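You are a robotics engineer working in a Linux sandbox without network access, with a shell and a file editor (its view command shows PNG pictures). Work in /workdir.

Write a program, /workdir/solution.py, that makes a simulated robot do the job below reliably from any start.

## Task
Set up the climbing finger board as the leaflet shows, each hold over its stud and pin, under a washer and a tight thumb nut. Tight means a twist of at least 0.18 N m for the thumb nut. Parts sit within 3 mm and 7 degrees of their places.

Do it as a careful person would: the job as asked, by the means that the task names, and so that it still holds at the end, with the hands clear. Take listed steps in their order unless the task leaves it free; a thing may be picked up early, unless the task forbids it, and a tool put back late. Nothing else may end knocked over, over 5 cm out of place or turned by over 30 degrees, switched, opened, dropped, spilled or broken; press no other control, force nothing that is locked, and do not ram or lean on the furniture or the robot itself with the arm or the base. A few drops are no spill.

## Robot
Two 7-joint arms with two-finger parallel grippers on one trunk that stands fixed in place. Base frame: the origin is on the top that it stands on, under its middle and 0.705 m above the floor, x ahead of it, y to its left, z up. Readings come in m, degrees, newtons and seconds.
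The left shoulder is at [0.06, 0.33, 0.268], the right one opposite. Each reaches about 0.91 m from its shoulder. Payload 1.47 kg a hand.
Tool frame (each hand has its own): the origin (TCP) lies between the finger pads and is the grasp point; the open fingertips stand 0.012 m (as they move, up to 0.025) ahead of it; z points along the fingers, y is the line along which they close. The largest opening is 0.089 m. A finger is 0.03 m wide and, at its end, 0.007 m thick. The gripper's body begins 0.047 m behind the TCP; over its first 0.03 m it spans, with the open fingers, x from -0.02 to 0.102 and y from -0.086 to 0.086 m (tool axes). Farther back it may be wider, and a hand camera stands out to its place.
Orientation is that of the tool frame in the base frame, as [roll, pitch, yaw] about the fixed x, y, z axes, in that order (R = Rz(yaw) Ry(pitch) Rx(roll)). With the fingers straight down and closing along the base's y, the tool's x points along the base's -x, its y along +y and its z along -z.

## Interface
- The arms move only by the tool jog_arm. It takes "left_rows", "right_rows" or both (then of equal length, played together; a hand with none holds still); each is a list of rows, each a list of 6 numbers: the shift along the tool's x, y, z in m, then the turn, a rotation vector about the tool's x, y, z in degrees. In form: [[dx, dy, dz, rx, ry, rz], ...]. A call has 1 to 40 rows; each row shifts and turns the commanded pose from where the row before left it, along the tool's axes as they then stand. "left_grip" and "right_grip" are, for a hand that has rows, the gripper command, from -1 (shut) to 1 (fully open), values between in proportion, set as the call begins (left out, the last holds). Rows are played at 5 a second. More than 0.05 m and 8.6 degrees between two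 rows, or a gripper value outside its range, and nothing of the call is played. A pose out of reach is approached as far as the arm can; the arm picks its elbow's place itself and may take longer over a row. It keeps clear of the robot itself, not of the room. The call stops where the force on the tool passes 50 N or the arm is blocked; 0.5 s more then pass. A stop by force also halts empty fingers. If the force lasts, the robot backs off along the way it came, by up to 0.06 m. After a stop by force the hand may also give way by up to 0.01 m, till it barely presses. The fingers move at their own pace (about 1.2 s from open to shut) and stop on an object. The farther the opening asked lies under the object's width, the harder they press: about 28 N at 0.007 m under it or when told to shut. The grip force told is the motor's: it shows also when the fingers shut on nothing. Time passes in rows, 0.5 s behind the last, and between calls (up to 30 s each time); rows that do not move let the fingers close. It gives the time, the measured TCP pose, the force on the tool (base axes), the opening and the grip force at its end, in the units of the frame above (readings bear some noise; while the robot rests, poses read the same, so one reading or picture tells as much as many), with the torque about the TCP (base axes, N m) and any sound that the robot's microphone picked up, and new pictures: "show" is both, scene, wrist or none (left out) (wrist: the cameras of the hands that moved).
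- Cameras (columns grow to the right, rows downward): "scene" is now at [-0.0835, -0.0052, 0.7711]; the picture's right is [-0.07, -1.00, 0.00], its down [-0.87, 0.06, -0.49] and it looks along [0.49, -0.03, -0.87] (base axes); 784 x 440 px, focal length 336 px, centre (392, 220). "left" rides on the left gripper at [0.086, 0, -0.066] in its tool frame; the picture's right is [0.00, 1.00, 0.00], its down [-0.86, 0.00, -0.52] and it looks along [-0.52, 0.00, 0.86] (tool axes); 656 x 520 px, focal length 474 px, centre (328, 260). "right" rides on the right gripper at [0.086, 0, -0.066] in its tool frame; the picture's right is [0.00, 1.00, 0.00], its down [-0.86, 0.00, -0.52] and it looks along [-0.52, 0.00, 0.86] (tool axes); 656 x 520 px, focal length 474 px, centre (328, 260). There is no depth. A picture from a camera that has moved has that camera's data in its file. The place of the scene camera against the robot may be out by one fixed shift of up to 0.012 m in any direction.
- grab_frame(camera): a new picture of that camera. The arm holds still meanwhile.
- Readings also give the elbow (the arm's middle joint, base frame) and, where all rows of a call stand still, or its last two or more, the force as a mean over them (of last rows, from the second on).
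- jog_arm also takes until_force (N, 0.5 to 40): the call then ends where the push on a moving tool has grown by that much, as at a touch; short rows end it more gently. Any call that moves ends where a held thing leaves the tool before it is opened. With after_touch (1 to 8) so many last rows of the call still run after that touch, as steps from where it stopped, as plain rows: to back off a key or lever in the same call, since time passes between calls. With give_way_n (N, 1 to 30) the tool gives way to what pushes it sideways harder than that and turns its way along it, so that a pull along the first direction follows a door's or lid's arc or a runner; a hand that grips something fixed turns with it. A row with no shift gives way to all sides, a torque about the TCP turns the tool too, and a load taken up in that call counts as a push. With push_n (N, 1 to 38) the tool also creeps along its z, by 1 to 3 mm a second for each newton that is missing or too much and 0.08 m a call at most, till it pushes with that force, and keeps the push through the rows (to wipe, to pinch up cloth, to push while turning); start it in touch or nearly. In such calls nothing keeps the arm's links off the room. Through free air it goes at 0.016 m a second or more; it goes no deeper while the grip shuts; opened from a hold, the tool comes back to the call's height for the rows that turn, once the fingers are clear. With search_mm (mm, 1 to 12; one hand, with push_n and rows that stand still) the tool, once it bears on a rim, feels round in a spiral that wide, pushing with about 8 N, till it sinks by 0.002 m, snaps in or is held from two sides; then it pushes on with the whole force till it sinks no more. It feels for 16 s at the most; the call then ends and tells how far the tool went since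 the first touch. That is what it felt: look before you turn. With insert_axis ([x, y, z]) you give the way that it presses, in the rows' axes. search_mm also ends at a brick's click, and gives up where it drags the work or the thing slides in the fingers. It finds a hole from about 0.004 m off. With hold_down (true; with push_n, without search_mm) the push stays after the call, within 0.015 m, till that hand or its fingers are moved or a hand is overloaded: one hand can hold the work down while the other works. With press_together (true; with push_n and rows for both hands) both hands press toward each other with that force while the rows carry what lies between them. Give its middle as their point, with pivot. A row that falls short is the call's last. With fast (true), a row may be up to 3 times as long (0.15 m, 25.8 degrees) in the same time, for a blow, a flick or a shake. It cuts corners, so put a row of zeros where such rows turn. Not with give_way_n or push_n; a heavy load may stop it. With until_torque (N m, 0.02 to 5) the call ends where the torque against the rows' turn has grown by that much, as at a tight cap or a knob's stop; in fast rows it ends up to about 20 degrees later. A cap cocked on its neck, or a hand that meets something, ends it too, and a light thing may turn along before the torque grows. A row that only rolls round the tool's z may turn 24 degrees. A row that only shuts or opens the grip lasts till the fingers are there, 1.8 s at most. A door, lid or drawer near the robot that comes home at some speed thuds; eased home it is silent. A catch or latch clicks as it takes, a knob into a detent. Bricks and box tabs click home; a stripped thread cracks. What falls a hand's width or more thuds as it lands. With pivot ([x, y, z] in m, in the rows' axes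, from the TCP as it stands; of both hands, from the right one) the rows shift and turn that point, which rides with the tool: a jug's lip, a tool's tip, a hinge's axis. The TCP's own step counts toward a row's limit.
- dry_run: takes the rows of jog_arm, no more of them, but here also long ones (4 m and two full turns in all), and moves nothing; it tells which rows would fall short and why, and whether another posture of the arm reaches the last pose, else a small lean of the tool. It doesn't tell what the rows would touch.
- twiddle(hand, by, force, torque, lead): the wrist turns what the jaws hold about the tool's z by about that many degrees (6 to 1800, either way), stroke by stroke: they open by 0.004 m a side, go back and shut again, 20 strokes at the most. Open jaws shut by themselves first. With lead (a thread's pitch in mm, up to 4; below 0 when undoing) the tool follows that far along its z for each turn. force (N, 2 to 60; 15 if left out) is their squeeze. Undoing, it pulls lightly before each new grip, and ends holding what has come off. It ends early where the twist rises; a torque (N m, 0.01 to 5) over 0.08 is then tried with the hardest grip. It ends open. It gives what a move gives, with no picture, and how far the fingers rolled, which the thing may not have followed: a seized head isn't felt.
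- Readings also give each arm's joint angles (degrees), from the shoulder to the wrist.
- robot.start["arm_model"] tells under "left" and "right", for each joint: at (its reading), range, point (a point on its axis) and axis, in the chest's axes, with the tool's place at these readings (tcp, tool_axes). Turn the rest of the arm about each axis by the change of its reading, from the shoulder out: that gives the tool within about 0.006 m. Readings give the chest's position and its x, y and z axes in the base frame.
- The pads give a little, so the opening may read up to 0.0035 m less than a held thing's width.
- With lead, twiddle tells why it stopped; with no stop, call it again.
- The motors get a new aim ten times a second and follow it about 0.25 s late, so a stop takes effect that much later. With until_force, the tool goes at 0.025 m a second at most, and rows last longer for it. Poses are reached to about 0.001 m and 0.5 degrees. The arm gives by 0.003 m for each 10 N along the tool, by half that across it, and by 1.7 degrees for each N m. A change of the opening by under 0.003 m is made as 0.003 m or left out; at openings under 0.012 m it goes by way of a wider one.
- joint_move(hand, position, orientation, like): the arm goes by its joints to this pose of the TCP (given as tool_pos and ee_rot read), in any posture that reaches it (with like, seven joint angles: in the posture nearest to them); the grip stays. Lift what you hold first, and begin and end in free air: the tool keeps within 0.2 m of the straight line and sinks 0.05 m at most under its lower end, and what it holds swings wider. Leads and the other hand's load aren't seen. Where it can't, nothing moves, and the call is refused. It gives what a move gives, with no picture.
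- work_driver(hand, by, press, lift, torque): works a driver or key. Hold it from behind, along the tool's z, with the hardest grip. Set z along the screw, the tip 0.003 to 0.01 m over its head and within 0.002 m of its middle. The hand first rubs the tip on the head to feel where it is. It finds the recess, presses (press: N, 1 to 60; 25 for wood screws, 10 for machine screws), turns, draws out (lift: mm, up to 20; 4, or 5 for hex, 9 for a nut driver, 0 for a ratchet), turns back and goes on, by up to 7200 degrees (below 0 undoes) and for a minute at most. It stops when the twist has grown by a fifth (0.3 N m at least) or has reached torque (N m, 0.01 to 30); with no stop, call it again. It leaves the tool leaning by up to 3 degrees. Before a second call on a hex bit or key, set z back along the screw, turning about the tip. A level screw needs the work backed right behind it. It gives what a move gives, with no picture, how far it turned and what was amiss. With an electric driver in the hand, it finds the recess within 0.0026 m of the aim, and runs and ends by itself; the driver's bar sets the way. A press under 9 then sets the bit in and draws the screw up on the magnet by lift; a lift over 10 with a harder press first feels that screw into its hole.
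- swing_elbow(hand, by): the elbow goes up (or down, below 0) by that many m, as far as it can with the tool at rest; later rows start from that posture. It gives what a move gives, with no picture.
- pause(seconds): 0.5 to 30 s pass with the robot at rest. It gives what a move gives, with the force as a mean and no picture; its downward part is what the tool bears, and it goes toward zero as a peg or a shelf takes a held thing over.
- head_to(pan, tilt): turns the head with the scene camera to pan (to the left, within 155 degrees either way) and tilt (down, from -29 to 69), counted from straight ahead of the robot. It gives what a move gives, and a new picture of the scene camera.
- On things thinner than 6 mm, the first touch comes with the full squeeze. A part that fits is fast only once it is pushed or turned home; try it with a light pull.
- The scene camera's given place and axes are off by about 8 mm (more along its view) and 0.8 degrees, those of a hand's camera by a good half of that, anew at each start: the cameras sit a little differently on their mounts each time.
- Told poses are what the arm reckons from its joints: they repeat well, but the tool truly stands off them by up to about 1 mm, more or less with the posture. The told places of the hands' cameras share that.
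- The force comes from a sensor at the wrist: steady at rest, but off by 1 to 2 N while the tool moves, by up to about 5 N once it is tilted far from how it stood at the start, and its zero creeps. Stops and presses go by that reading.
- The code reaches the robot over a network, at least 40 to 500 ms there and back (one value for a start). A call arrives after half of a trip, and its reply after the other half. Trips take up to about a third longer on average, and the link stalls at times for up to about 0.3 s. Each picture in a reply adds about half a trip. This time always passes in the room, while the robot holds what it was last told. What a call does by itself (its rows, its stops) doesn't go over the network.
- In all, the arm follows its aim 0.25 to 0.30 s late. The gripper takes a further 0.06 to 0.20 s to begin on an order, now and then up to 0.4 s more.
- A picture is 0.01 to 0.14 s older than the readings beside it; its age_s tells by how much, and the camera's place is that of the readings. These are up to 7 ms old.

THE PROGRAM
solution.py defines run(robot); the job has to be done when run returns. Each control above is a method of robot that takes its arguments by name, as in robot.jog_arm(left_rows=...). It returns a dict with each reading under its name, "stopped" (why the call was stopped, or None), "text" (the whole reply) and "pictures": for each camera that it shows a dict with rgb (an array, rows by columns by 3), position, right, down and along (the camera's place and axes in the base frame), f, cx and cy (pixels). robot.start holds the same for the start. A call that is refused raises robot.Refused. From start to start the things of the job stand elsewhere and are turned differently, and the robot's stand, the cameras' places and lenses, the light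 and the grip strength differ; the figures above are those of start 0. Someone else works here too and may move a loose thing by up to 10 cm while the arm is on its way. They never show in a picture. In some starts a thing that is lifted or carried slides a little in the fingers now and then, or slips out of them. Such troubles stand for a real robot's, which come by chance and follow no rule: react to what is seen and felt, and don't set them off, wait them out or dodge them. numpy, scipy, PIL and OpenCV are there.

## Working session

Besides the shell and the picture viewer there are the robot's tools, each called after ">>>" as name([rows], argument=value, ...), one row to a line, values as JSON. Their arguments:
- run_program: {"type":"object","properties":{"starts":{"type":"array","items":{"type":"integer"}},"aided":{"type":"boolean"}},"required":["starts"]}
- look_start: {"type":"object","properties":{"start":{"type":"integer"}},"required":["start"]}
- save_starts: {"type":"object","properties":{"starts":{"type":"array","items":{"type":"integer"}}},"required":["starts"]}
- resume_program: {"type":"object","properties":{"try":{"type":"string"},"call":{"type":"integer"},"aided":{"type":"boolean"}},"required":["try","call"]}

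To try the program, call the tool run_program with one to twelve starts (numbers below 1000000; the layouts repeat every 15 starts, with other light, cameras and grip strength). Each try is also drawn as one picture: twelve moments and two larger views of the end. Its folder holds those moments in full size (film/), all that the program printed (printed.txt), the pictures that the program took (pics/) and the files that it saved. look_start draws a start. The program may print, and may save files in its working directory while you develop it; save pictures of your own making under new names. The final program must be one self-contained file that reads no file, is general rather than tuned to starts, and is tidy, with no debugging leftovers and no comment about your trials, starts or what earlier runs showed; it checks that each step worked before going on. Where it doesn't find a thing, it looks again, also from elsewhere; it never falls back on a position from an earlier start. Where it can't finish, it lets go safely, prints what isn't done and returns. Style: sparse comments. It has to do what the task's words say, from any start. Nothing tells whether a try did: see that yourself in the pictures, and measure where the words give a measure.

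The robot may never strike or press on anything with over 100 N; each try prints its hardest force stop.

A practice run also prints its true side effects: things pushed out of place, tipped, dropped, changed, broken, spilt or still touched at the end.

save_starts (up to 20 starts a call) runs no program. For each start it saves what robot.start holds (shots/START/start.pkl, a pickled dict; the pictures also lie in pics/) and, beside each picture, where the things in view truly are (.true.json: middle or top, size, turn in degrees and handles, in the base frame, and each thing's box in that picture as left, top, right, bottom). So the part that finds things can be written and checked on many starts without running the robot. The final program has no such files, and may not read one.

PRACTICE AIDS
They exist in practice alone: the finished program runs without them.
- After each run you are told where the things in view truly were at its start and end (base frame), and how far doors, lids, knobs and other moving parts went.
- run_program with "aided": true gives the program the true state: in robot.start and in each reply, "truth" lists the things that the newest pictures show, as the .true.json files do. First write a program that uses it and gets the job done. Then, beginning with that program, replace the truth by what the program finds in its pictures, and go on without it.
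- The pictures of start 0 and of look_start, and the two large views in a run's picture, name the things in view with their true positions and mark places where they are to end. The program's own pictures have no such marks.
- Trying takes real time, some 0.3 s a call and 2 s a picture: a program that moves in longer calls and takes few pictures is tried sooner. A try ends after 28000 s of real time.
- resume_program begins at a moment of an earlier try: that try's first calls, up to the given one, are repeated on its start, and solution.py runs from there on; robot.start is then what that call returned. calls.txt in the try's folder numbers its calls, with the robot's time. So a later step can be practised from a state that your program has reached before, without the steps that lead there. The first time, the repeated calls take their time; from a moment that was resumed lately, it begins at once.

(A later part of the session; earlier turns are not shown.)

```bash
cd /workdir; cat src/g_arm.py src/b_kin.py
```

```text
# ---------------------------------------------------------------- moving an arm

STILL = [0.0] * 6
MARGIN = 3 * MM
SELF_MARGIN = 10 * MM
FINE_WRIST = np.arange(-171.0, 172, 0.75)


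def grip_for(opening):
    return float(np.clip(2 * opening / FULL_OPENING - 1, -1, 1))


class Arm:
    def __init__(self, robot, hand, room):
        self.robot, self.hand, self.room = robot, hand, room
        self.kin = Kinematics(hand, robot.start)
        room.feet += [Solid(piece, flat_pose(*self.kin.shoulder[:2], 0)) for piece in ARM_FOOT]
        self.other = None
        self.mount, self.calibrated = MOUNT, False
        self.load, self.grip = None, None    # the part in the fingers and its pose in the tool's frame
        self.asked = FULL_OPENING
        self.refused = []    # postures to which no way was found
        self.chance = np.random.default_rng(0)
        self.read(robot.start)

    def read(self, reply):
        get = lambda name: np.array(reply[f"{self.hand}_{name}"], float)
        self.tcp = pose(Rotation.from_euler("xyz", get("ee_rot"), degrees=True).as_matrix(), get("tool_pos"))
        self.q, self.force, self.torque = get("joint angles"), get("wrist_force"), get("ft_torque")
        self.opening = float(get("grip_width"))
        self.stopped = reply["stopped"]
        self.text = reply["text"]  #D

    def call(self, control, **arguments):
        try:
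            reply = getattr(self.robot, control)(**arguments)
        except self.robot.Refused as refusal:
            raise Refusal(f"{control} was refused: {refusal}")
        self.read(reply)
        if self.load and self.opening < self.asked + 1.5 * MM:
            part, self.load = self.load, None
            part.move(shifted(self.tcp @ self.grip, -UP * max((self.tcp @ self.grip)[2, 3] - BOARD_TOP, 0)))
            part.doubted = True
            raise Trouble(f"the {part.shape.name} slipped out of the fingers")
        return reply

    def look(self):
        return View(self.robot.grab_frame(camera=self.hand)["pictures"][self.hand], self)

    def rows(self, start, end, step):
        spin = rotvec(start[:3, :3].T @ end[:3, :3])
        n = int(max(distance(start, end) / step, np.degrees(np.linalg.norm(spin)) / 8)) + 1
        shift = (end[:3, 3] - start[:3, 3]) / n
        axes = start[:3, :3] @ Rotation.from_rotvec(np.outer(np.arange(n) / n, spin)).as_matrix()
        return [np.r_[R.T @ shift, np.degrees(spin) / n].tolist() for R in axes]

    def elbow_gap(self, T):
        """How far the upper arm and the elbow would stay from the leaflet after a straight move to T."""
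        kin = self.kin
        upper, q = np.isin(kin.link, (2, 3)), kin.follow(self.q[None], T)[:, -1]
        return (self.room.leaflet_gap(kin.balls(q)[0, upper]) - kin.radius[upper]).min()

    def jog(self, *poses, **options):
        """Straight moves through the poses. Returns whether they ran to their end."""
        if poses and min(map(self.elbow_gap, [self.tcp, *poses])) < 0.05:
            return all(self.creep(T, **options) for T in poses)
        return self.play(poses, **options)

    def creep(self, T, step=0.03, **options):
        """Goes to T one row at a time, as the elbow may sink onto the leaflet in a call with more."""
        count = int(max(distance(self.tcp, T) / min(2.5 * step, 0.012), turn_between(self.tcp, T) / 5)) + 1
        for left in range(count, 0, -1):
            way = np.r_[T[:3, 3] - self.tcp[:3, 3], rotvec(T[:3, :3] @ self.tcp[:3, :3].T)]
            goal = nudged(self.tcp, way / left)
            if self.elbow_gap(goal) < 0.03 and self.kin.slack(self.q) > LIMIT_SLACK:
                self.call("swing_elbow", hand=self.hand, by=0.03)
            if self.elbow_gap(goal) < min(2 * MM, self.elbow_gap(self.tcp)):
                self.stopped = "its elbow would touch the leaflet"
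                return False
            if not self.play([goal], **options):
                return False
            note('hemmed', self.q, 'gap %.1f' % (self.elbow_gap(self.tcp) * 1e3), 'z %.1f' % (self.tcp[2, 3] * 1e3))  #D
        return True

    def play(self, poses, step=0.03, opening=None, rest=0, **options):
        rows, last = [], self.tcp
        for T in poses:
            rows += self.rows(last, T, step)
            last = T
        rows += [STILL] * rest
        if opening is not None:
            self.asked, options[f"{self.hand}_grip"] = opening, grip_for(opening)
        for k in range(0, len(rows), 40):
            self.call("jog_arm", **{f"{self.hand}_rows": rows[k:k + 40]}, **options)
            if self.stopped:
                break
        return not self.stopped and distance(self.tcp, last) < 6 * MM and turn_between(self.tcp, last) < 3

    def must_jog(self, *poses, **options):
        if not self.jog(*poses, **options):
            raise Trouble(f"the {self.hand} arm fell short: {self.stopped}")

    def set_opening(self, opening):
        self.jog(opening=opening, rest=1)

    def fence(self):
        """Keeps the first joint out of the range in which the shoulder's housing would graze the leaflet."""
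        kin, angles = self.kin, np.arange(*self.kin.limits[0])
        balls = kin.balls(np.outer(angles, np.eye(7)[0]))[:, kin.link <= 1]
        grazing = angles[(self.room.clearance(balls) - kin.radius[kin.link <= 1]).min(1) < 0.013]
        kin.limits[0] = (grazing[grazing < self.q[0]].max(initial=kin.limits[0, 0]),
                         grazing[grazing > self.q[0]].min(initial=kin.limits[0, 1]))

    def gaps(self, Q, low=False):
        """The least clearance of each posture. The arm stays above all parts, unless it is to work low."""
        kin, room = self.kin, self.room
        B, r, link = kin.balls(Q), kin.radius, kin.link
        far, hand = link >= 3, link == 7
        if low:
            arm = far & ~hand
            near = np.minimum(B[:, arm, 2], room.gap(B[:, arm], room.slabs + room.things(self.load), 0.09))
            gap = np.minimum((near - r[arm]).min(1), (room.clearance(B[:, ~hand]) - r[~hand]).min(1))
        else:
            arm, lowest = far, (B[:, far, 2] - r[far]).min(1)
            if self.load:
                p, R = kin.frames(Q)
                held = apply(self.grip, self.load.shape.points)
                lowest = np.minimum(lowest, p[:, 7, 2] + (R[:, 7, 2] @ held.T).min(1))
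            gap = np.minimum(0.012 + 3 * (lowest - PARTS_HEIGHT), (room.clearance(B) - r).min(1))
        gap = np.minimum(gap, (room.headroom(B[:, arm]) - r[arm]).min(1) + 0.02)
        outer = link >= 4
        gap = np.minimum(gap, B[:, outer, 0].min(1) + 0.2)
        column = to_segment(B[:, outer], kin.shoulder * [1, 1, 0], kin.shoulder) - 0.055
        gap = np.minimum(gap, (column - r[outer]).min(1) - SELF_MARGIN)
        for near, away in ((link <= 2, link >= 5), (link == 3, hand)):
            apart = np.linalg.norm(B[:, near, None][:, ::2] - B[:, None, away][:, :, ::2], axis=-1)
            gap = np.minimum(gap, (apart - r[near, None][::2] - r[away][::2]).min((1, 2)) - SELF_MARGIN)
        theirs = cKDTree(self.other.kin.balls(self.other.q[None])[0])
        apart = theirs.query(B[:, link >= 2], distance_upper_bound=0.25)[0]
        return np.minimum(gap, (apart - r[link >= 2] - 0.07).min(1))

    def strain(self, Q, gap):
        """How much a posture is to be avoided."""
        bend = Q[..., 5]
        wrist = np.maximum(25 - bend, 0) + 40 * (bend < 0) + np.maximum(bend - 130, 0)
        return (np.maximum(0.022 - gap, 0) * 150 + np.maximum(0.036 - gap, 0) * 20 + wrist * 0.02
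                + np.maximum(25 - self.kin.slack(Q), 0) * 0.05 + np.maximum(np.abs(Q[..., 1]) - 70, 0) * 0.02)

    def trace(self, Q, goals, low=True, steps=4):
        """Where straight moves through the goals lead from each of the postures, and the worst strain on the way."""
        cost = np.zeros(len(Q))
        for goal in goals:
            path = self.kin.follow(Q, goal, steps)
            gap = self.gaps(path.reshape(-1, 7), low).reshape(path.shape[:2])
            reached = np.linalg.norm(self.kin.frames(path[:, -1])[0][:, 7] - goal[:3, 3], axis=1) < MM
            ok = reached & (gap.min(1) >= MARGIN) & (self.kin.slack(path).min(1) > 1)
            strain = self.strain(path, gap).max(1) + np.abs(np.diff(path, axis=1)).max((1, 2)) * 0.01
            cost = np.maximum(cost, np.where(ok, strain, np.inf))
            Q = path[:, -1]
        return Q, cost

    def barred(self, Q):
        return np.any([np.abs(Q - q).max(1) < 14 for q in self.refused], 0)

    def rated(self, Q, low=False):
        gap = self.gaps(Q, low)
        return np.where((gap < MARGIN) | (self.kin.slack(Q) < 1) | self.barred(Q), np.inf, self.strain(Q, gap))

    def best_posture(self, T, then=()):
        """The easiest posture at T from which the straight moves `then` stay clear, and its cost."""
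        way = lambda Q: np.linalg.norm(Q - self.q, axis=1) * 0.004
        Q = self.kin.postures(T)
        if 0 < len(Q) < 120:
            Q = self.kin.postures(T, FINE_WRIST)
        if not len(Q):
            return None, np.inf
        cost = self.rated(Q)
        keep = np.argsort(cost + way(Q))[:24]
        Q, cost = Q[keep], cost[keep]
        if then and cost[0] < np.inf:
            cost = np.maximum(cost, self.trace(Q, then)[1])
            ends = self.kin.postures(then[-1], FINE_WRIST) if cost.min() > 2.5 else []
            if len(ends):
                ends = ends[np.argsort(self.rated(ends, True))[:12]]
                starts, back = self.trace(ends, [*then[-2::-1], T], steps=8)
                back = np.max([back, self.rated(starts), self.rated(ends, True)], 0)
                Q, cost = np.vstack([Q, starts]), np.r_[cost, back]
        k = (cost + way(Q)).argmin()
        return Q[k], (cost + way(Q))[k]

    def route(self, goal):
        """Joint-space waypoints to the goal, with as much room around the arm as can be had."""
        ends = self.gaps(np.array([self.q, goal]))

        def free(a, b):
            Q = np.linspace(a, b, int(np.abs(b - a).max() / 3) + 2)
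            need = np.full(len(Q), leeway)
            for end, gap in zip((self.q, goal), ends):
                need = np.minimum(need, gap - MM + np.abs(Q - end).max(1) * leeway / 50)
            return np.all(self.gaps(Q) >= need) and not np.any(self.barred(Q) & (np.abs(Q - self.q).max(1) > 28))

        def lifted(q, by):
            return self.kin.follow(q[None], shifted(self.kin.tool(q), UP * by), 3)[0, -1]

        ways = ([[goal]] + [[lifted((self.q + goal) / 2, by), goal] for by in (0.03, 0.07)]
                + [[lifted(self.q, by), lifted(goal, by), goal] for by in (0.04, 0.09, 0.15)])
        for leeway in (0.02, 0.011, 0.005):
            for way in ways:
                if self.kin.slack(np.array(way)).min() > 0.9 and all(map(free, [self.q] + way, way)):
                    return way
            way = self.explore(goal, free)
            if way:
                return way
        self.refused.append(goal)
        raise Refusal(f"no free way for the {self.hand} arm")

    def explore(self, goal, free):
        """A way found by growing trees of postures from both ends, or None."""
        trees = [([self.q], [-1]), ([goal], [-1])]
        low, high = self.kin.limits.T + [[15], [-15]]

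        def grow(tree, target, reach):
            k = np.linalg.norm(np.array(tree[0]) - target, axis=1).argmin()
            step = target - tree[0][k]
            new = tree[0][k] + step * min(1, reach / (np.abs(step).max() + 1e-9))
            if not free(tree[0][k], new):
                return None
            tree[0].append(new)
            tree[1].append(k)
            return new

        def branch(tree):
            k, nodes = len(tree[0]) - 1, []
            while k >= 0:
                nodes.append(tree[0][k])
                k = tree[1][k]
            return nodes

        for n in range(600):
            middle = self.q + (goal - self.q) * self.chance.random()
            middle[1] *= self.chance.random()
            sample = np.clip(middle + self.chance.normal(size=7) * (10 + n / 8), low, high)
            new = grow(trees[n % 2], sample, self.chance.choice((15, 50)))
            if new is not None and grow(trees[1 - n % 2], new, 400) is not None:
                nodes = branch(trees[0])[::-1] + branch(trees[1])[1:]
                way, k = [], 0
                while k < len(nodes) - 1:
                    k = next(j for j in range(len(nodes) - 1, k, -1) if j == k + 1 or free(nodes[k], nodes[j]))
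                    way.append(nodes[k])
                return way
        return None

    def legs(self, a, b):
        """Splits a joint move so that the tool stays near the straight line in each piece."""
        p = self.kin.frames(np.linspace(a, b, 15))[0][:, 7]
        astray = to_segment(p, p[0], p[-1] + 1e-9).max() > 0.1 or p[:, 2].min() < min(p[0, 2], p[-1, 2]) - 0.03
        if astray or np.abs(b - a).max() > 150:
            return self.legs(a, (a + b) / 2) + self.legs((a + b) / 2, b)
        return [b]

    def joint_leg(self, a, b, splits=2):
        T = self.kin.tool(b)
        angles = Rotation.from_matrix(T[:3, :3]).as_euler("xyz", degrees=True)
        try:
            self.call("joint_move", hand=self.hand, position=T[:3, 3].tolist(), orientation=angles.tolist(),
                      like=b.tolist())
        except Refusal:
            note('refused leg', splits, self.q, b, show(T), 'gap %.1f' % (self.gaps(b[None])[0] * 1e3))  #D
            if not splits:
                self.refused.append(b)
                raise
            self.joint_leg(a, (a + b) / 2, splits - 1)
            return self.joint_leg((a + b) / 2, b, splits - 1)
        if self.stopped or np.abs(self.q - b).max() > 30:
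            raise Trouble(f"the {self.hand} arm left its way: {self.stopped}")

    def travel(self, goal):
        last = self.q
        for waypoint in self.route(goal):
            for q in self.legs(last, waypoint):
                self.joint_leg(last, q)
                last = q

    def go(self, T, then=()):
        """Goes to T above the parts, straight if that leaves the arm well placed for the moves `then`."""
        q, cost = self.best_posture(T, then)
        path = self.kin.follow(self.q[None], T, 16)[0]
        gap = self.gaps(path)
        smooth = np.abs(np.diff(path, axis=0)).max() < 14 and self.kin.slack(path).min() > 20
        if smooth and gap.min() > min(gap[0], gap[-1], 0.02) - MM and gap[-1] >= MARGIN:
            strain = max(self.strain(path[-1], gap[-1]), self.trace(path[-1:], then)[1][0])
            if strain < cost + 0.2 and distance(self.kin.tool(path[-1]), T) < MM:
                return self.must_jog(T, step=0.025 if self.load else 0.045)
        for _ in range(3):
            if not np.isfinite(cost):
                break
            try:
                return self.travel(q)
            except Refusal:
                q, cost = self.best_posture(T, then)
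        raise Trouble(f"no posture of the {self.hand} arm reaches {np.round(T[:3, 3], 3)}")

    def raised(self, T, load=None, grip=None):
        """T lifted until the hand, and a part in it, are above all other parts."""
        hand = self.kin.link == 7
        lowest = (apply(T, self.kin.centre[hand])[:, 2] - self.kin.radius[hand]).min()
        if load:
            lowest = min(lowest, apply(T @ grip, load.shape.points)[:, 2].min())
        return shifted(T, UP * max(PARTS_HEIGHT + 0.008 - lowest, 0))

    def rise(self):
        T = self.raised(self.tcp, self.load, self.grip)
        if distance(T, self.tcp) > MM:
            self.must_jog(T, step=0.02)

    def viewpoint(self, target, reach, bearing, slant, roll):
        """Tool pose from which the camera, `slant` off the plumb line toward the bearing, looks at the target."""
        sight = swing(UP, turn(2, bearing) @ turn(1, slant) @ UP) @ hand_down(roll)
        camera = pose(sight @ turn(2, 90) @ turn(0, -7), target - reach * sight[:, 2])
        return camera @ inv(self.mount)

    def observe(self, target, reach, stations, rolls=range(0, 360, 30)):
        """A picture of the target from the easiest of the stations (bearing, slant), or None."""
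        options = [self.viewpoint(target, reach, *station, roll) for station in stations for roll in rolls]
        options.sort(key=lambda T: turn_between(T, self.tcp) + 300 * distance(T, self.tcp))
        best, least, found = None, np.inf, 0
        for T in options:
            cost = self.best_posture(T)[1]
            found += np.isfinite(cost)
            if cost < least:
                best, least = T, cost
            if least < 0.5 or found >= 6 and least < 2.5:
                break
        if best is None:
            return None
        self.go(best)
        return self.look()

    def park(self):
        """Out of the other arm's way, high over the side of the bench."""
        side = np.sign(self.kin.shoulder[1])
        place = self.kin.shoulder + (0.36, 0.18 * side, 0.1)
        if np.linalg.norm(self.tcp[:3, 3] - place) > 0.02:
            self.rise()
            yaw = heading(self.tcp[:, 0])
            self.go(min((pose(hand_down(yaw + more), place) for more in (0, 60, -60, 120, -120, 180)),
                        key=lambda T: self.best_posture(T)[1]))


# ---------------------------------------------------------------- the arms' build

LINKS = np.array([[0, 0, 0], [0, 0, 0], [0, 0, .293], [.0525, 0, 0], [-.0775, 0, .3425], [0, 0, 0], [-.076, 0, .097]])
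FLANGE_TO_TCP = 0.1497
FULL_OPENING = 0.089
LIMIT_SLACK = 2.3    # degrees; swinging the elbow brings a joint no nearer to its limit for sure

# Joint frame, two ends and radius of the capsules that cover the left arm; the right one mirrors it.
CAPSULES = [
    (1, (0, 0, 0), (0, -.06, 0), .05), (1, (0, -.08, .07), (0, -.075, .10), .068),
    (1, (0, -.045, .10), (0, -.03, .10), .06), (1, (0, 0, .10), (0, 0, .2), .051),
    (2, (0, 0, -.09), (.04, -.035, 0), .052), (3, (0, -.025, 0), (0, .085, 0), .047),
    (3, (0, .085, 0), (-.0775, .075, .085), .047), (3, (-.0775, .075, .085), (-.0775, 0, .09), .049),
    (3, (-.0775, 0, .09), (-.0775, 0, .2), .048), (4, (0, 0, -.15), (0, .052, -.075), .043),
    (4, (0, .052, -.075), (0, .056, 0), .041), (5, (0, -.015, 0), (0, .03, 0), .043),
    (5, (0, 0, 0), (-.076, 0, -.01), .043), (5, (0, 0, 0), (-.076, 0, .05), .04),
    (5, (-.076, 0, -.02), (-.076, 0, .08), .043),
    (7, (0, 0, -.14), (0, 0, -.085), .042), (7, (.04, 0, -.115), (.09, 0, -.072), .022),
    (7, (-.045, 0, -.12), (-.045, 0, -.10), .025),
    (7, (0, -.062, -.058), (0, .062, -.058), .026), (7, (0, -.042, .002), (0, .042, .002), .023),
]


def beads(a, b, spacing=0.035):
    return np.linspace(a, b, int(np.linalg.norm(np.subtract(b, a)) / spacing) + 2)


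def tip_reach(opening):
    """How far the fingertips stand ahead of the TCP; they swing on 55 mm links."""
    return 0.055 * np.sqrt(1 - ((opening - 0.018) / 0.11) ** 2) - 0.030


class Kinematics:
    def __init__(self, hand, start):
        model = start["arm_model"][hand]
        self.sense = np.sign(model["axis"][0][2])
        self.shoulder = np.add(model["point"][0], start["chest position"])
        self.limits = np.array(model["range"], float)
        balls = [(k, c, r) for k, a, b, r in CAPSULES for c in beads(a, b)]
        self.link = np.array([b[0] for b in balls])
        self.centre = np.array([b[1] for b in balls]) * [1, -self.sense, 1]
        self.radius = np.array([b[2] for b in balls])

    def frames(self, q):
        """Origins and axes of the seven joint frames and the tool, for postures q of shape (n, 7)."""
        p, R = np.tile(self.shoulder, (len(q), 1)), np.tile(np.eye(3), (len(q), 1, 1))
        origins, axes = [], []
        for i in range(7):
            p = p + R @ LINKS[i]
            R = R @ (turn(1, q[:, i]) if i % 2 else turn(2, self.sense * q[:, i]))
            origins.append(p)
            axes.append(R)
        return np.stack(origins + [p + R[:, :, 2] * FLANGE_TO_TCP], 1), np.stack(axes + [R * [-1, -1, 1]], 1)

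    def tool(self, q):
        p, R = self.frames(np.array([q], float))
        return pose(R[0, 7], p[0, 7])

    def balls(self, q):
        p, R = self.frames(q)
        return p[:, self.link] + np.einsum("nkij,kj->nki", R[:, self.link], self.centre)

    def slack(self, q):
        """Degrees to the nearest joint limit, a stretched elbow counting as one."""
        return np.minimum(np.minimum(q - self.limits[:, 0], self.limits[:, 1] - q).min(-1), q[..., 3] - 28)

    def postures(self, T, wrist=np.arange(-171.0, 172, 3)):
        """All postures that reach T with the last joint at one of the given angles."""
        R6 = (T[:3, :3] * [-1, -1, 1]) @ turn(2, -self.sense * wrist)
        d = T[:3, 3] - T[:3, 2] * FLANGE_TO_TCP - R6 @ LINKS[6] - self.shoulder
        upper, fore = LINKS[2] + LINKS[3], LINKS[4]
        a, b = np.linalg.norm(upper), np.linalg.norm(fore)
        bend = ((d ** 2).sum(1) - a * a - b * b) / (2 * a * b)
        q4 = np.degrees(np.arccos(np.clip(bend, -1, 1))) + angle_between(upper, fore)
        R34 = turn(1, q4)
        w = unit(upper + R34 @ fore)
        t = np.cross([0, 1, 0], w)
        e, y6 = unit(d), R6[:, :, 1]
        along = (e * y6).sum(1)
        across = y6 - along[:, None] * e
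        size = np.linalg.norm(across, axis=1) * (R34[:, :, 2] * t).sum(1)
        c = -(R34[:, :, 2] * w).sum(1) * along / np.where(np.abs(size) < 1e-9, 1e-9, size)
        ok = (np.abs(bend) < 1) & (np.abs(c) < 1)
        found = []
        for side in (1, -1):
            s = side * np.sqrt(np.clip(1 - c * c, 0, 1))
            tw = c[:, None] * unit(across) + s[:, None] * np.cross(e, unit(across))
            R3 = np.stack([e, tw, np.cross(e, tw)], 2) @ np.stack([w, t, np.cross(w, t)], 1)
            M = (R3 @ R34).transpose(0, 2, 1) @ R6
            for flip in (1, -1):
                q = np.degrees(np.c_[
                    self.sense * np.arctan2(flip * R3[:, 1, 2], flip * R3[:, 0, 2]),
                    flip * np.arccos(np.clip(R3[:, 2, 2], -1, 1)),
                    self.sense * np.arctan2(flip * R3[:, 2, 1], -flip * R3[:, 2, 0]),
                    np.radians(q4),
                    self.sense * np.arctan2(-M[:, 0, 1], M[:, 1, 1]),
                    np.arctan2(-M[:, 2, 0], M[:, 2, 2]),
                    np.radians(wrist)])
                found.append(q[ok & (self.slack(q) > 0)])
        return np.vstack(found)

    def follow(self, q, T, steps=6):
        """Postures along the straight tool path to T with the least joint motion, from each of the postures q."""
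        q, path = np.array(q, float), []
        for k in range(steps + 1):
            p, R = self.frames(q)
            axes = np.stack([R[:, i, :, 1] if i % 2 else self.sense * R[:, i, :, 2] for i in range(7)], 1)
            J = np.concatenate([np.cross(axes, p[:, 7:] - p[:, :7]), axes], 2)
            miss = np.c_[T[:3, 3] - p[:, 7], rotvec(T[:3, :3] @ R[:, 7].transpose(0, 2, 1))]
            for _ in range(2):    # the first joint stands still where it would pass its limit
                pull = np.linalg.solve(J.transpose(0, 2, 1) @ J + 1e-6 * np.eye(6), miss[:, :, None])
                after = q + np.degrees(J @ pull)[:, :, 0] / max(steps - k, 1)
                J[after[:, 0] > np.maximum(self.limits[0, 1] - LIMIT_SLACK, q[:, 0]), 0] = 0
            q = after
            path.append(q)
        return np.stack(path, 1)
```

```bash
cd /workdir; cat lg.sh; ./lg.sh 024 65 505 540 330 | grep -v TOUCH
```

```text
#!/bin/bash
# lg.sh run start from to : log lines between call numbers
awk -v a=$3 -v b=$4 '{n=substr($1,2)+0; if(n>=a&&n<=b) print}' /workdir/runs/$1*_start$2/log.txt | sed -E 's/ t[0-9]+ c[0-9]+\]/]/; s/np.float64//g; s/stopped in row ([0-9]+) \((left|right) hand\): /row\1 /; s/the force on the tool changed by as much as was asked[^|]*/TOUCH /; s/(left|right) joints allow a turn about the tool.s z of: \[[^]]*\]//; s/; the commanded pose[^|]*//; s/the twist at the wrist rose to the torque asked for/TIGHT/; s/, .lead.: 1.25, .torque.: 0.27//; s/ +/ /g' | cut -c1-${5:-200}
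[508 p106] board p[416.5 93.0 -0.1] r[0.0 -0.0 44.6] sc 0.92 seen 0.28
[508 p106] seen_at thumb nut p[0.2 0.1 0.1] r[1.6 0.1 15.2] sc 0.79 h 0.80 seen 1.00
[508 p106] STEP 13
[509 p106] PLAN thumb nut True left cost 10.5 p[870.2 268.8 29.4] r[180.0 -50.0 -10.8] -> p[523.8 135.9 88.8] r[-179.9 -50.0 -0.1] open 42
[513 p107] track thumb nut p[877.6 267.9 0.2] r[0.0 0.0 -25.8] sc 0.89 h 0.99 seen 1.00 last 0.89 moved 0.5 turn 0.0
[514 p107] hemmed [ 171.5 -58.2 -165.4 75.5 -24.7 -1.6 8. ] gap 48.3 z 105.4
[515 p107] hemmed [ 171.8 -59.5 -166. 75. -24.7 -2.4 8.1] gap 42.7 z 95.0
[516 p107] hemmed [ 172.2 -61. -166.5 74.2 -24.8 -3.2 8.1] gap 35.6 z 83.4
[517 p107] left swing_elbow {'by': 0.03} | None | left hand out of reach, approached as far as the arm can: row 1 F [ 0.7 -0.9 1.5] z83.5
[518 p107] hemmed [ 172.5 -62.4 -167. 73.5 -24.7 -4.1 8.2] gap 29.0 z 71.9
[519 p107] left swing_elbow {'by': 0.03} | None | left hand out of reach, approached as far as the arm can: row 1 F [ 0.5 -1. 1.5] z72.0
[520 p107] hemmed [ 172.9 -63.9 -167.5 72.8 -24.7 -4.9 8.2] gap 22.4 z 60.6
[521 p107] hemmed [ 174.1 -65.2 -169.3 72.1 -24.4 -6.3 8.7] gap 18.2 z 49.6
[522 p108] track thumb nut p[878.6 268.9 0.1] r[5.2 -1.8 -25.6] sc 0.88 h 0.91 seen 1.00 last 0.84 moved 0.6 turn 5.5
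[523 p108] left jog_arm {'until_force': 6} | row1 the arm was blocked (forearm on something outside)| the left forearm leant on something, up to 51 N hardest press of base, trunk or arm so far: 50 N stops so far: 1 ~ F [ 0.6 -1.2 1.2] z80.2
[523 p108] TROUBLE the left arm fell short: row1 the arm was blocked (forearm on something outside)
[524 p108] left swing_elbow {'by': 0.03} | None | hardest press of base, trunk or arm so far: 50 N stops so far: 1 F [ 0.9 -1.5 1.5] z79.8
[525 p108] hemmed [ 172.6 -61.5 -168.7 72.1 -37.1 -4.4 20.2] gap 35.2 z 90.1
[526 p108] hemmed [ 172.1 -60.4 -167.9 72.6 -37.2 -3.6 20. ] gap 40.2 z 99.4
[527 p108] hemmed [ 171.4 -59.3 -167. 73.3 -37.3 -2.8 19.6] gap 45.0 z 108.2
[528 p108] hemmed [ 171. -58.3 -166. 73.5 -37.3 -1.7 19.3] gap 49.0 z 119.0
[535 p111] look_around [0.88 0.27 0.01] 3 [] 17
[536 p111] TROUBLE no grasp reaches the thumb nut
[536 p111] Traceback (most recent call last):
```

```bash
cd /workdir; ./lg.sh 024 64 525 575 420 | grep -v TOUCH
```

```text
[525 p106] right twiddle {'by': 120} | TIGHT | fingers rolled: 1.0 strokes: 2 stopped: ~ F [ 1.1 -0.2 -0.6] z80.6
[525 p106] turned 2131 of 2710 [ 32.2 7.3 11.7 135.7 -3.2 36.1 109.5] gap 41.0 p[375.9 -27.4 80.6] r[-178.9 -0.1 -63.2]
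[529 p108] board p[412.6 93.9 -0.1] r[-0.1 0.0 45.6] sc 0.91 seen 0.49
[529 p108] seen_at thumb nut p[-0.0 0.3 -0.6] r[1.4 -0.1 22.0] sc 0.79 h 0.81 seen 1.00
[529 p108] STEP 13
[530 p108] PLAN thumb nut False left cost 14.9 p[798.3 152.3 34.4] r[-150.4 -5.4 -50.5] -> p[349.1 -173.4 38.5] r[-150.4 -65.0 -50.5] open 33
[535 p109] track thumb nut p[792.8 173.7 14.5] r[89.5 73.8 41.6] sc 0.90 h 0.99 seen 1.00 last 0.90 moved 2.1 turn 6.1
[536 p109] left swing_elbow {'by': 0.03} | None | left hand out of reach, approached as far as the arm can: row 1 F [0.8 0.6 0.3] z139.1
[537 p109] hemmed [ 175.6 -61.6 -132.6 60.6 -73.6 65.4 -0.2] gap 39.4 z 126.3
[538 p109] hemmed [ 175.4 -63.4 -130.5 60.3 -76.6 67. 1.1] gap 35.9 z 116.1
[539 p109] hemmed [ 175.4 -65.6 -128.2 59.4 -79.6 68.8 1.8] gap 32.9 z 105.1
[540 p109] hemmed [ 175.2 -67.8 -125.8 58.9 -83. 70.5 2.5] gap 27.6 z 94.3
[541 p109] hemmed [ 175.3 -70.1 -123.3 58.1 -86.3 72.6 3.4] gap 20.1 z 82.9
[542 p109] left jog_arm {'until_force': 6, 'left_grip': -0.24943820224719104} | None | the left upper arm leant on something, up to 28 N F [0.4 0.9 0.8] z74.4
[542 p109] hemmed [ 175.4 -72.5 -120.4 57.4 -90.3 74.9 4.3] gap 12.7 z 74.4
[543 p109] left jog_arm {'until_force': 6, 'left_grip': -0.24943820224719104} | row1 the arm was blocked (upper arm on something outside); the commanded po | the left upper arm leant on something, up to 68 N hardest press of base, trunk or arm so far: 67 N stops so far: 1 ~ F [0.6 0.6 0.5] z85.3
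[543 p109] TROUBLE the left arm fell short: row1 the arm was blocked (upper arm on something outside)
[544 p109] hemmed [ 173. -71.5 -116.1 59.8 -92.8 78. 4.3] gap 15.3 z 95.8
[545 p109] hemmed [ 173. -70.7 -115.6 59.6 -92.3 78.7 3.7] gap 17.9 z 106.4
[546 p109] hemmed [ 173. -69.9 -115.1 59.4 -91.8 79.5 3.1] gap 20.8 z 118.0
[547 p109] hemmed [ 173. -69.1 -114.7 59. -91.3 80.3 2.5] gap 22.7 z 128.8
[548 p109] hemmed [ 173.4 -68.6 -114.3 58.1 -90.9 81.1 1.6] gap 24.3 z 139.8
[557 p111] hemmed [ 123.3 -59.1 -114. 108.8 -69.1 13.8 14. ] gap 55.7 z 144.5
[558 p111] hemmed [ 126.6 -53.9 -117.5 109.1 -73.2 12.3 20.8] gap 69.1 z 145.0
[559 p111] hemmed [ 130.4 -49. -121.1 109.2 -78. 11.7 28.2] gap 85.3 z 145.5
[560 p111] hemmed [ 134. -45.3 -123.1 109.1 -81.6 13.6 33.8] gap 99.1 z 147.5
[561 p111] hemmed [ 137.2 -42.3 -124.8 109.1 -86.1 15.3 39.6] gap 108.6 z 150.3
[562 p111] hemmed [ 140.5 -39.8 -126. 109.2 -90.3 18.8 45. ] gap 118.2 z 151.0
[563 p111] hemmed [ 144.3 -37.6 -127.7 109.2 -91.7 21.9 47.5] gap 128.3 z 151.4
[564 p111] hemmed [ 147.1 -36.4 -127.5 109.1 -92.1 26.6 48. ] gap 135.0 z 154.0
[565 p112] look_around [0.8 0.17 0.01] 3 [] 17
[567 p112] PLAN thumb nut False left cost 5.9 p[795.8 170.2 31.4] r[-177.9 -21.8 -48.5] -> p[247.4 -63.5 40.5] r[-177.9 -20.0 -3.5] open 42
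[570 p113] track thumb nut p[792.9 173.5 14.6] r[93.9 74.0 46.1] sc 0.91 h 0.91 seen 1.00 last 0.90 moved 1.4 turn 3.1
[571 p113] hemmed [ 171. -56.9 -148.4 64.4 -18. 46.2 -32.1] gap 43.7 z 108.5
[572 p113] hemmed [ 170.4 -58.9 -146.3 63.4 -21.8 46.8 -30.3] gap 32.6 z 97.1
[573 p113] left swing_elbow {'by': 0.03} | None | left hand out of reach, approached as far as the arm can: row 1 hardest press of base, trunk or arm so far: 67 N stops so far: 1 F [0.4 0.3 0.2] z97.1
[574 p113] hemmed [ 172.8 -59. -150.6 63. -17.5 46. -32.3] gap 35.8 z 85.4
[575 p113] hemmed [ 173.4 -60.5 -150.9 61.5 -17.8 46.7 -31.7] gap 29.9 z 75.1
```

```bash
cd /workdir; ./lg.sh 024 31 315 365 260 | grep -v -E "TOUCH|hemmed|swing_elbow"; cat src/f_room.py
```

```text
[315 p73] left -0.4 F [-0.2 0. -0.3] p[377.2 -26.2 53.6] r[0.3 -0.1 -0.2]
[316 p74] level p[0.4 -0.2 0.4] r[-0.4 1.2 -0.0] sc 0.78 h 0.74
[321 p76] board p[415.1 93.6 -0.3] r[0.1 0.0 45.4] sc 0.82 seen 0.39
[321 p76] seen_at washer p[-0.3 0.5 0.5] r[-1.6 0.4 1.4] sc 0.72 h 0.65 seen 1.00
[321 p76] STEP 9
[322 p76] PLAN peg False left cost 2.3 p[761.9 286.6 79.1] r[-180.0 -10.0 31.9] -> p[237.6 -78.3 79.7] r[-180.0 -10.0 31.9] open 39
[325 p77] track peg p[764.1 287.7 7.9] r[-0.0 -0.0 -114.4] sc 1.00 h 1.00 seen 1.00 last 1.00 moved 0.6 turn 3.7
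[327 p78] track peg p[763.9 287.5 7.4] r[-0.0 -0.0 -115.7] sc 1.00 h 1.00 seen 1.00 last 1.00 moved 0.6 turn 1.3
[335 p78] closed 24.8 of 25.0 F [-0.2 0.2 0.1] p[-0.6 -0.3 0.1] r[-0.1 -0.2 -0.4]
[336 p78] lifted [ 0. 0. -0.3]
[342 p78] REFUSED joint_move was refused: it found no way there; nothing moved
[342 p78] refused leg 2 [ 156.1 -22.7 -108.8 93.8 -22.8 63. 80.2] [149.18 7.61 -79.99 126.57 -2.86 54.06 102.75] p[237.6 -78.3 163.5] r[-180.0 -10.0 31.9] gap 36.0
[346 p79] in hand peg [-0.21 -0.02 0.19] [ 0.11 -0.26 -0.08] sc 1.00 h 1.00 seen 0.56 open 24.8
[360 p82] look_around [ 0.24 -0.08 0.04] 3 [] 17
[361 p82] TROUBLE no grasp reaches the washer
[361 p82] Traceback (most recent call last):
# ---------------------------------------------------------------- obstacles

LEAFLET_SIDE = np.array([[-0.003, 0.0], [0.149, 0.265], [0.193, 0.0]])    # foot, top edge and heel
LEAFLET_HALF_WIDTH = 0.213
MAST = [((0, 0, 0), (0, 0, .07), .05), ((-.05, 0, .115), (.05, 0, .115), .035),
        ((0, 0, .11), (-.16, 0, .74), .03), ((-.16, 0, .78), (-.08, 0, .78), .11)]
ARM_FOOT = [post([(67, 0), (67, 14)], 0, 0), post([(49, 0), (49, 200)], 0, 0)]
CLUTTER_HEIGHT = 0.23
PARTS_HEIGHT = 0.085
COMPASS = turn(2, np.arange(0, 360, 22.5))[:, :2, 0]


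def to_segment(points, a, b):
    t = np.clip((points - a) @ (b - a) / ((b - a) @ (b - a)), 0, 1)
    return np.linalg.norm(points - a - t[..., None] * (b - a), axis=-1)


class Solid:
    """A prism around a shape."""

    def __init__(self, shape, T):
        self.back = inv(T)
        self.walls = (shape.points[:, :2] @ COMPASS.T).max(0)
        self.low, self.high = shape.points[:, 2].min(), shape.height
        points = apply(T, shape.points)
        self.box = points.min(0) - 0.005, points.max(0) + 0.005

    def beside(self, points):
        return (apply(self.back, points)[..., :2] @ COMPASS.T - self.walls).max(-1)

    def gap(self, points):
        z, side = points @ self.back[2, :3] + self.back[2, 3], self.beside(points)
        cap = np.maximum(z - self.high, self.low - z)
        return np.hypot(np.maximum(side, 0), np.maximum(cap, 0)) + np.minimum(np.maximum(side, cap), 0)


class Part:
    def __init__(self, shape, T):
        self.shape = shape
        self.placed = self.doubted = self.moved = self.tightened = False
        self.failures = []    # tool poses of the grasps that came to nothing
        self.sought = None    # the pose around which it was last looked for in vain
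        self.move(T)

    def move(self, T):
        self.pose, self.solid, self.middle = T, Solid(self.shape, T), apply(T, self.shape.middle)


class Room:
    """What is known of the bench. Until the leaflet is found, nothing under its height counts as free."""

    def __init__(self):
        self.board = self.leaflet = None
        self.trays, self.slabs, self.posts, self.feet, self.parts = [], [], [], [], []

    def set_board(self, T):
        for part in self.parts:
            if part.placed:
                part.move(T @ inv(self.board) @ part.pose)
        self.board, panels = T, [(BOARD, T)] + self.trays
        self.slabs = [Solid(*panel) for panel in panels]
        self.posts = [Solid(post, place) for shape, place in panels for post in shape.posts]

    def add_tray(self, shape, T):
        self.trays.append((shape, T))
        self.set_board(self.board)

    def on_board(self, point):
        return self.slabs[0].beside(point) < 0

    def leaflet_gap(self, points):
        if self.leaflet is None:
            return np.ones(points.shape[:-1])
        p = apply(inv(self.leaflet), points)
        foot, top, heel = LEAFLET_SIDE
        side = np.minimum(to_segment(p[..., 1:], foot, top), to_segment(p[..., 1:], top, heel))
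        side = np.where(p[..., 2] < np.interp(p[..., 1], *LEAFLET_SIDE.T), 0, side)
        return np.hypot(side, np.maximum(np.abs(p[..., 0]) - LEAFLET_HALF_WIDTH, 0))

    def clearance(self, points):
        """Distance to the camera mast and the leaflet's stand."""
        mast = np.min([to_segment(points, np.array(a), np.array(b)) - r for a, b, r in MAST], 0)
        return np.minimum(mast, self.leaflet_gap(points))

    def headroom(self, points):
        """Distance to the unknown things that may stand away from the board, the mat and the tray."""
        if self.leaflet is None:
            return points[..., 2] - LEAFLET_SIDE[1, 1]
        gap = points[..., 2] - CLUTTER_HEIGHT
        low = gap < 0.08
        inside = 0.14 - np.min([slab.beside(points[low]) for slab in self.slabs], 0)
        gap[low] = np.hypot(np.maximum(inside, 0), np.maximum(gap[low], 0))
        return gap

    def gap(self, points, solids, horizon):
        """Distance to the nearest of the solids, up to the horizon."""
        flat = points.reshape(-1, 3)
        gap, low, high = np.full(len(flat), horizon), flat.min(0) - horizon, flat.max(0) + horizon
        for solid in solids:
            if (solid.box[0] < high).all() and (solid.box[1] > low).all():
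                near = ((flat > solid.box[0] - horizon) & (flat < solid.box[1] + horizon)).all(1)
                gap[near] = np.minimum(gap[near], solid.gap(flat[near]))
        return gap.reshape(points.shape[:-1])

    def things(self, but=None):
        return self.posts + self.feet + [part.solid for part in self.parts if part is not but]

    def settled(self, shape, T):
        """T moved onto the surface that the part all but rests on."""
        points = apply(T, shape.points)
        gaps = [min(points[:, 2].min(), self.gap(points, self.slabs, 0.02).min())]
        if T[2, 2] > 0.999:
            gaps += [(post.back @ T)[2, 3] - post.high for post in self.posts if post.beside(T[:3, 3]) < -4 * MM]
        gap = min(gaps, key=abs)
        return shifted(T, -UP * gap) if -6 * MM < gap < 3.5 * MM else T

    def bears(self, part):
        """Whether a part could be lying there: on something, and not inside anything."""
        points = apply(part.pose, np.vstack([part.shape.points, (part.shape.points + part.shape.middle) / 2]))
        others = [p.solid for p in self.parts if not p.doubted]
        under = min(points[:, 2].min(), self.gap(points, self.slabs + self.posts + others, 0.02).min())
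        sunk = min(points[:, 2].min(), self.gap(points, self.slabs, 0.02).min())
        return under < 5 * MM and sunk > -3 * MM and self.clearance(part.middle) > 4 * MM

    def hand_gaps(self, T, openings, but):
        """How far the hand stays from the surfaces under it and from the things around it."""
        points = apply(T, np.vstack([finger_points(round(w, 3)) for w in openings] + [BODY_POINTS]))
        low = points[points[:, 2] < 0.1]
        tall = self.clearance(points[::17]).min() - 2 * MM
        if tall < 0.02:
            tall = self.clearance(points[::2]).min() - 2 * MM
        if not len(low):
            return 0.02, tall
        return (min(low[:, 2].min(), self.gap(low, self.slabs, 0.01).min()),
                min(tall, self.gap(low, self.things(but), 0.01).min()))


class Assembly:
    """The board with the rungs and holds on it, to be fitted as one shape; all parts hide what is behind them."""
    middle = BOARD.middle
    corners = BOARD.points[BOARD.points[:, 2] > 0][[0, 1, 3, 2, 0]]

    def __init__(self, room):
        self.room = room
        self.pieces = [(BOARD, np.eye(4), None)] + [(part.shape, inv(room.board) @ part.pose, part)
                                                    for part in room.parts if part.placed and not part.shape.round]

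    def border(self, eye, spacing):
        for a, b in zip(self.corners, self.corners[1:]):
            P = beads(a, b, 3 * spacing)[1:-1]
            yield P, unit(np.cross(eye - P, b - a)), "any"

    def edges(self, eye, spacing):
        steps, found = np.arange(0.002, 0.11, 0.004), []
        for shape, T, part in self.pieces:
            others = [other.solid for other in self.room.parts if other is not part]
            groups = shape.edges(apply(inv(T), eye), spacing) + ([] if part else list(self.border(eye, spacing)))
            for P, N, inside in groups:
                if len(P):
                    P = apply(T, P)
                    rays = apply(self.room.board, P[:, None] + unit(eye - P)[:, None] * steps[:, None])
                    shown = (self.room.gap(rays, others, 2 * MM) > np.minimum(0.15 * steps - MM, 1.5 * MM)).all(1)
                    found.append((P[shown], N[shown] @ T[:3, :3].T, inside))
        return found


def lattice(corners, spacing):
    """Points on the faces of a six-sided body, whose eight corners are given as by block."""
    c = corners.reshape(2, 2, 2, 3)
    counts = [int(np.linalg.norm(np.diff(c, axis=k), axis=-1).max() / spacing) + 2 for k in range(3)]
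    a, b, d = (np.linspace((1, 0), (0, 1), n) for n in counts)
    shell = np.ones(counts, bool)
    shell[1:-1, 1:-1, 1:-1] = False
    return np.einsum("ai,bj,dk,ijkn->abdn", a, b, d, c)[shell]


@lru_cache(None)
def finger_points(opening):
    return np.vstack([lattice(piece, 0.0045 if k % 4 < 2 else 0.009) for k, piece in enumerate(finger_bodies(opening))])


BODY_POINTS = np.vstack([lattice(piece, 0.011) for piece in (
    np.vstack([block((-22, 26), (-53, 53), (-45,)), block((-40, 38), (-50, 50), (-150,))]),
    block((-59, -30), (-17, 17), (-123, -79)),
    np.vstack([block((20, 35), (-6, 6), (-125,)), block((72, 92), (-6, 6), (-88,))]),
    block((-17, 17), (-16, 16), (-17, 17)) @ turn(1, CAMERA_TILT) + (0.092, 0, -0.078))])
```

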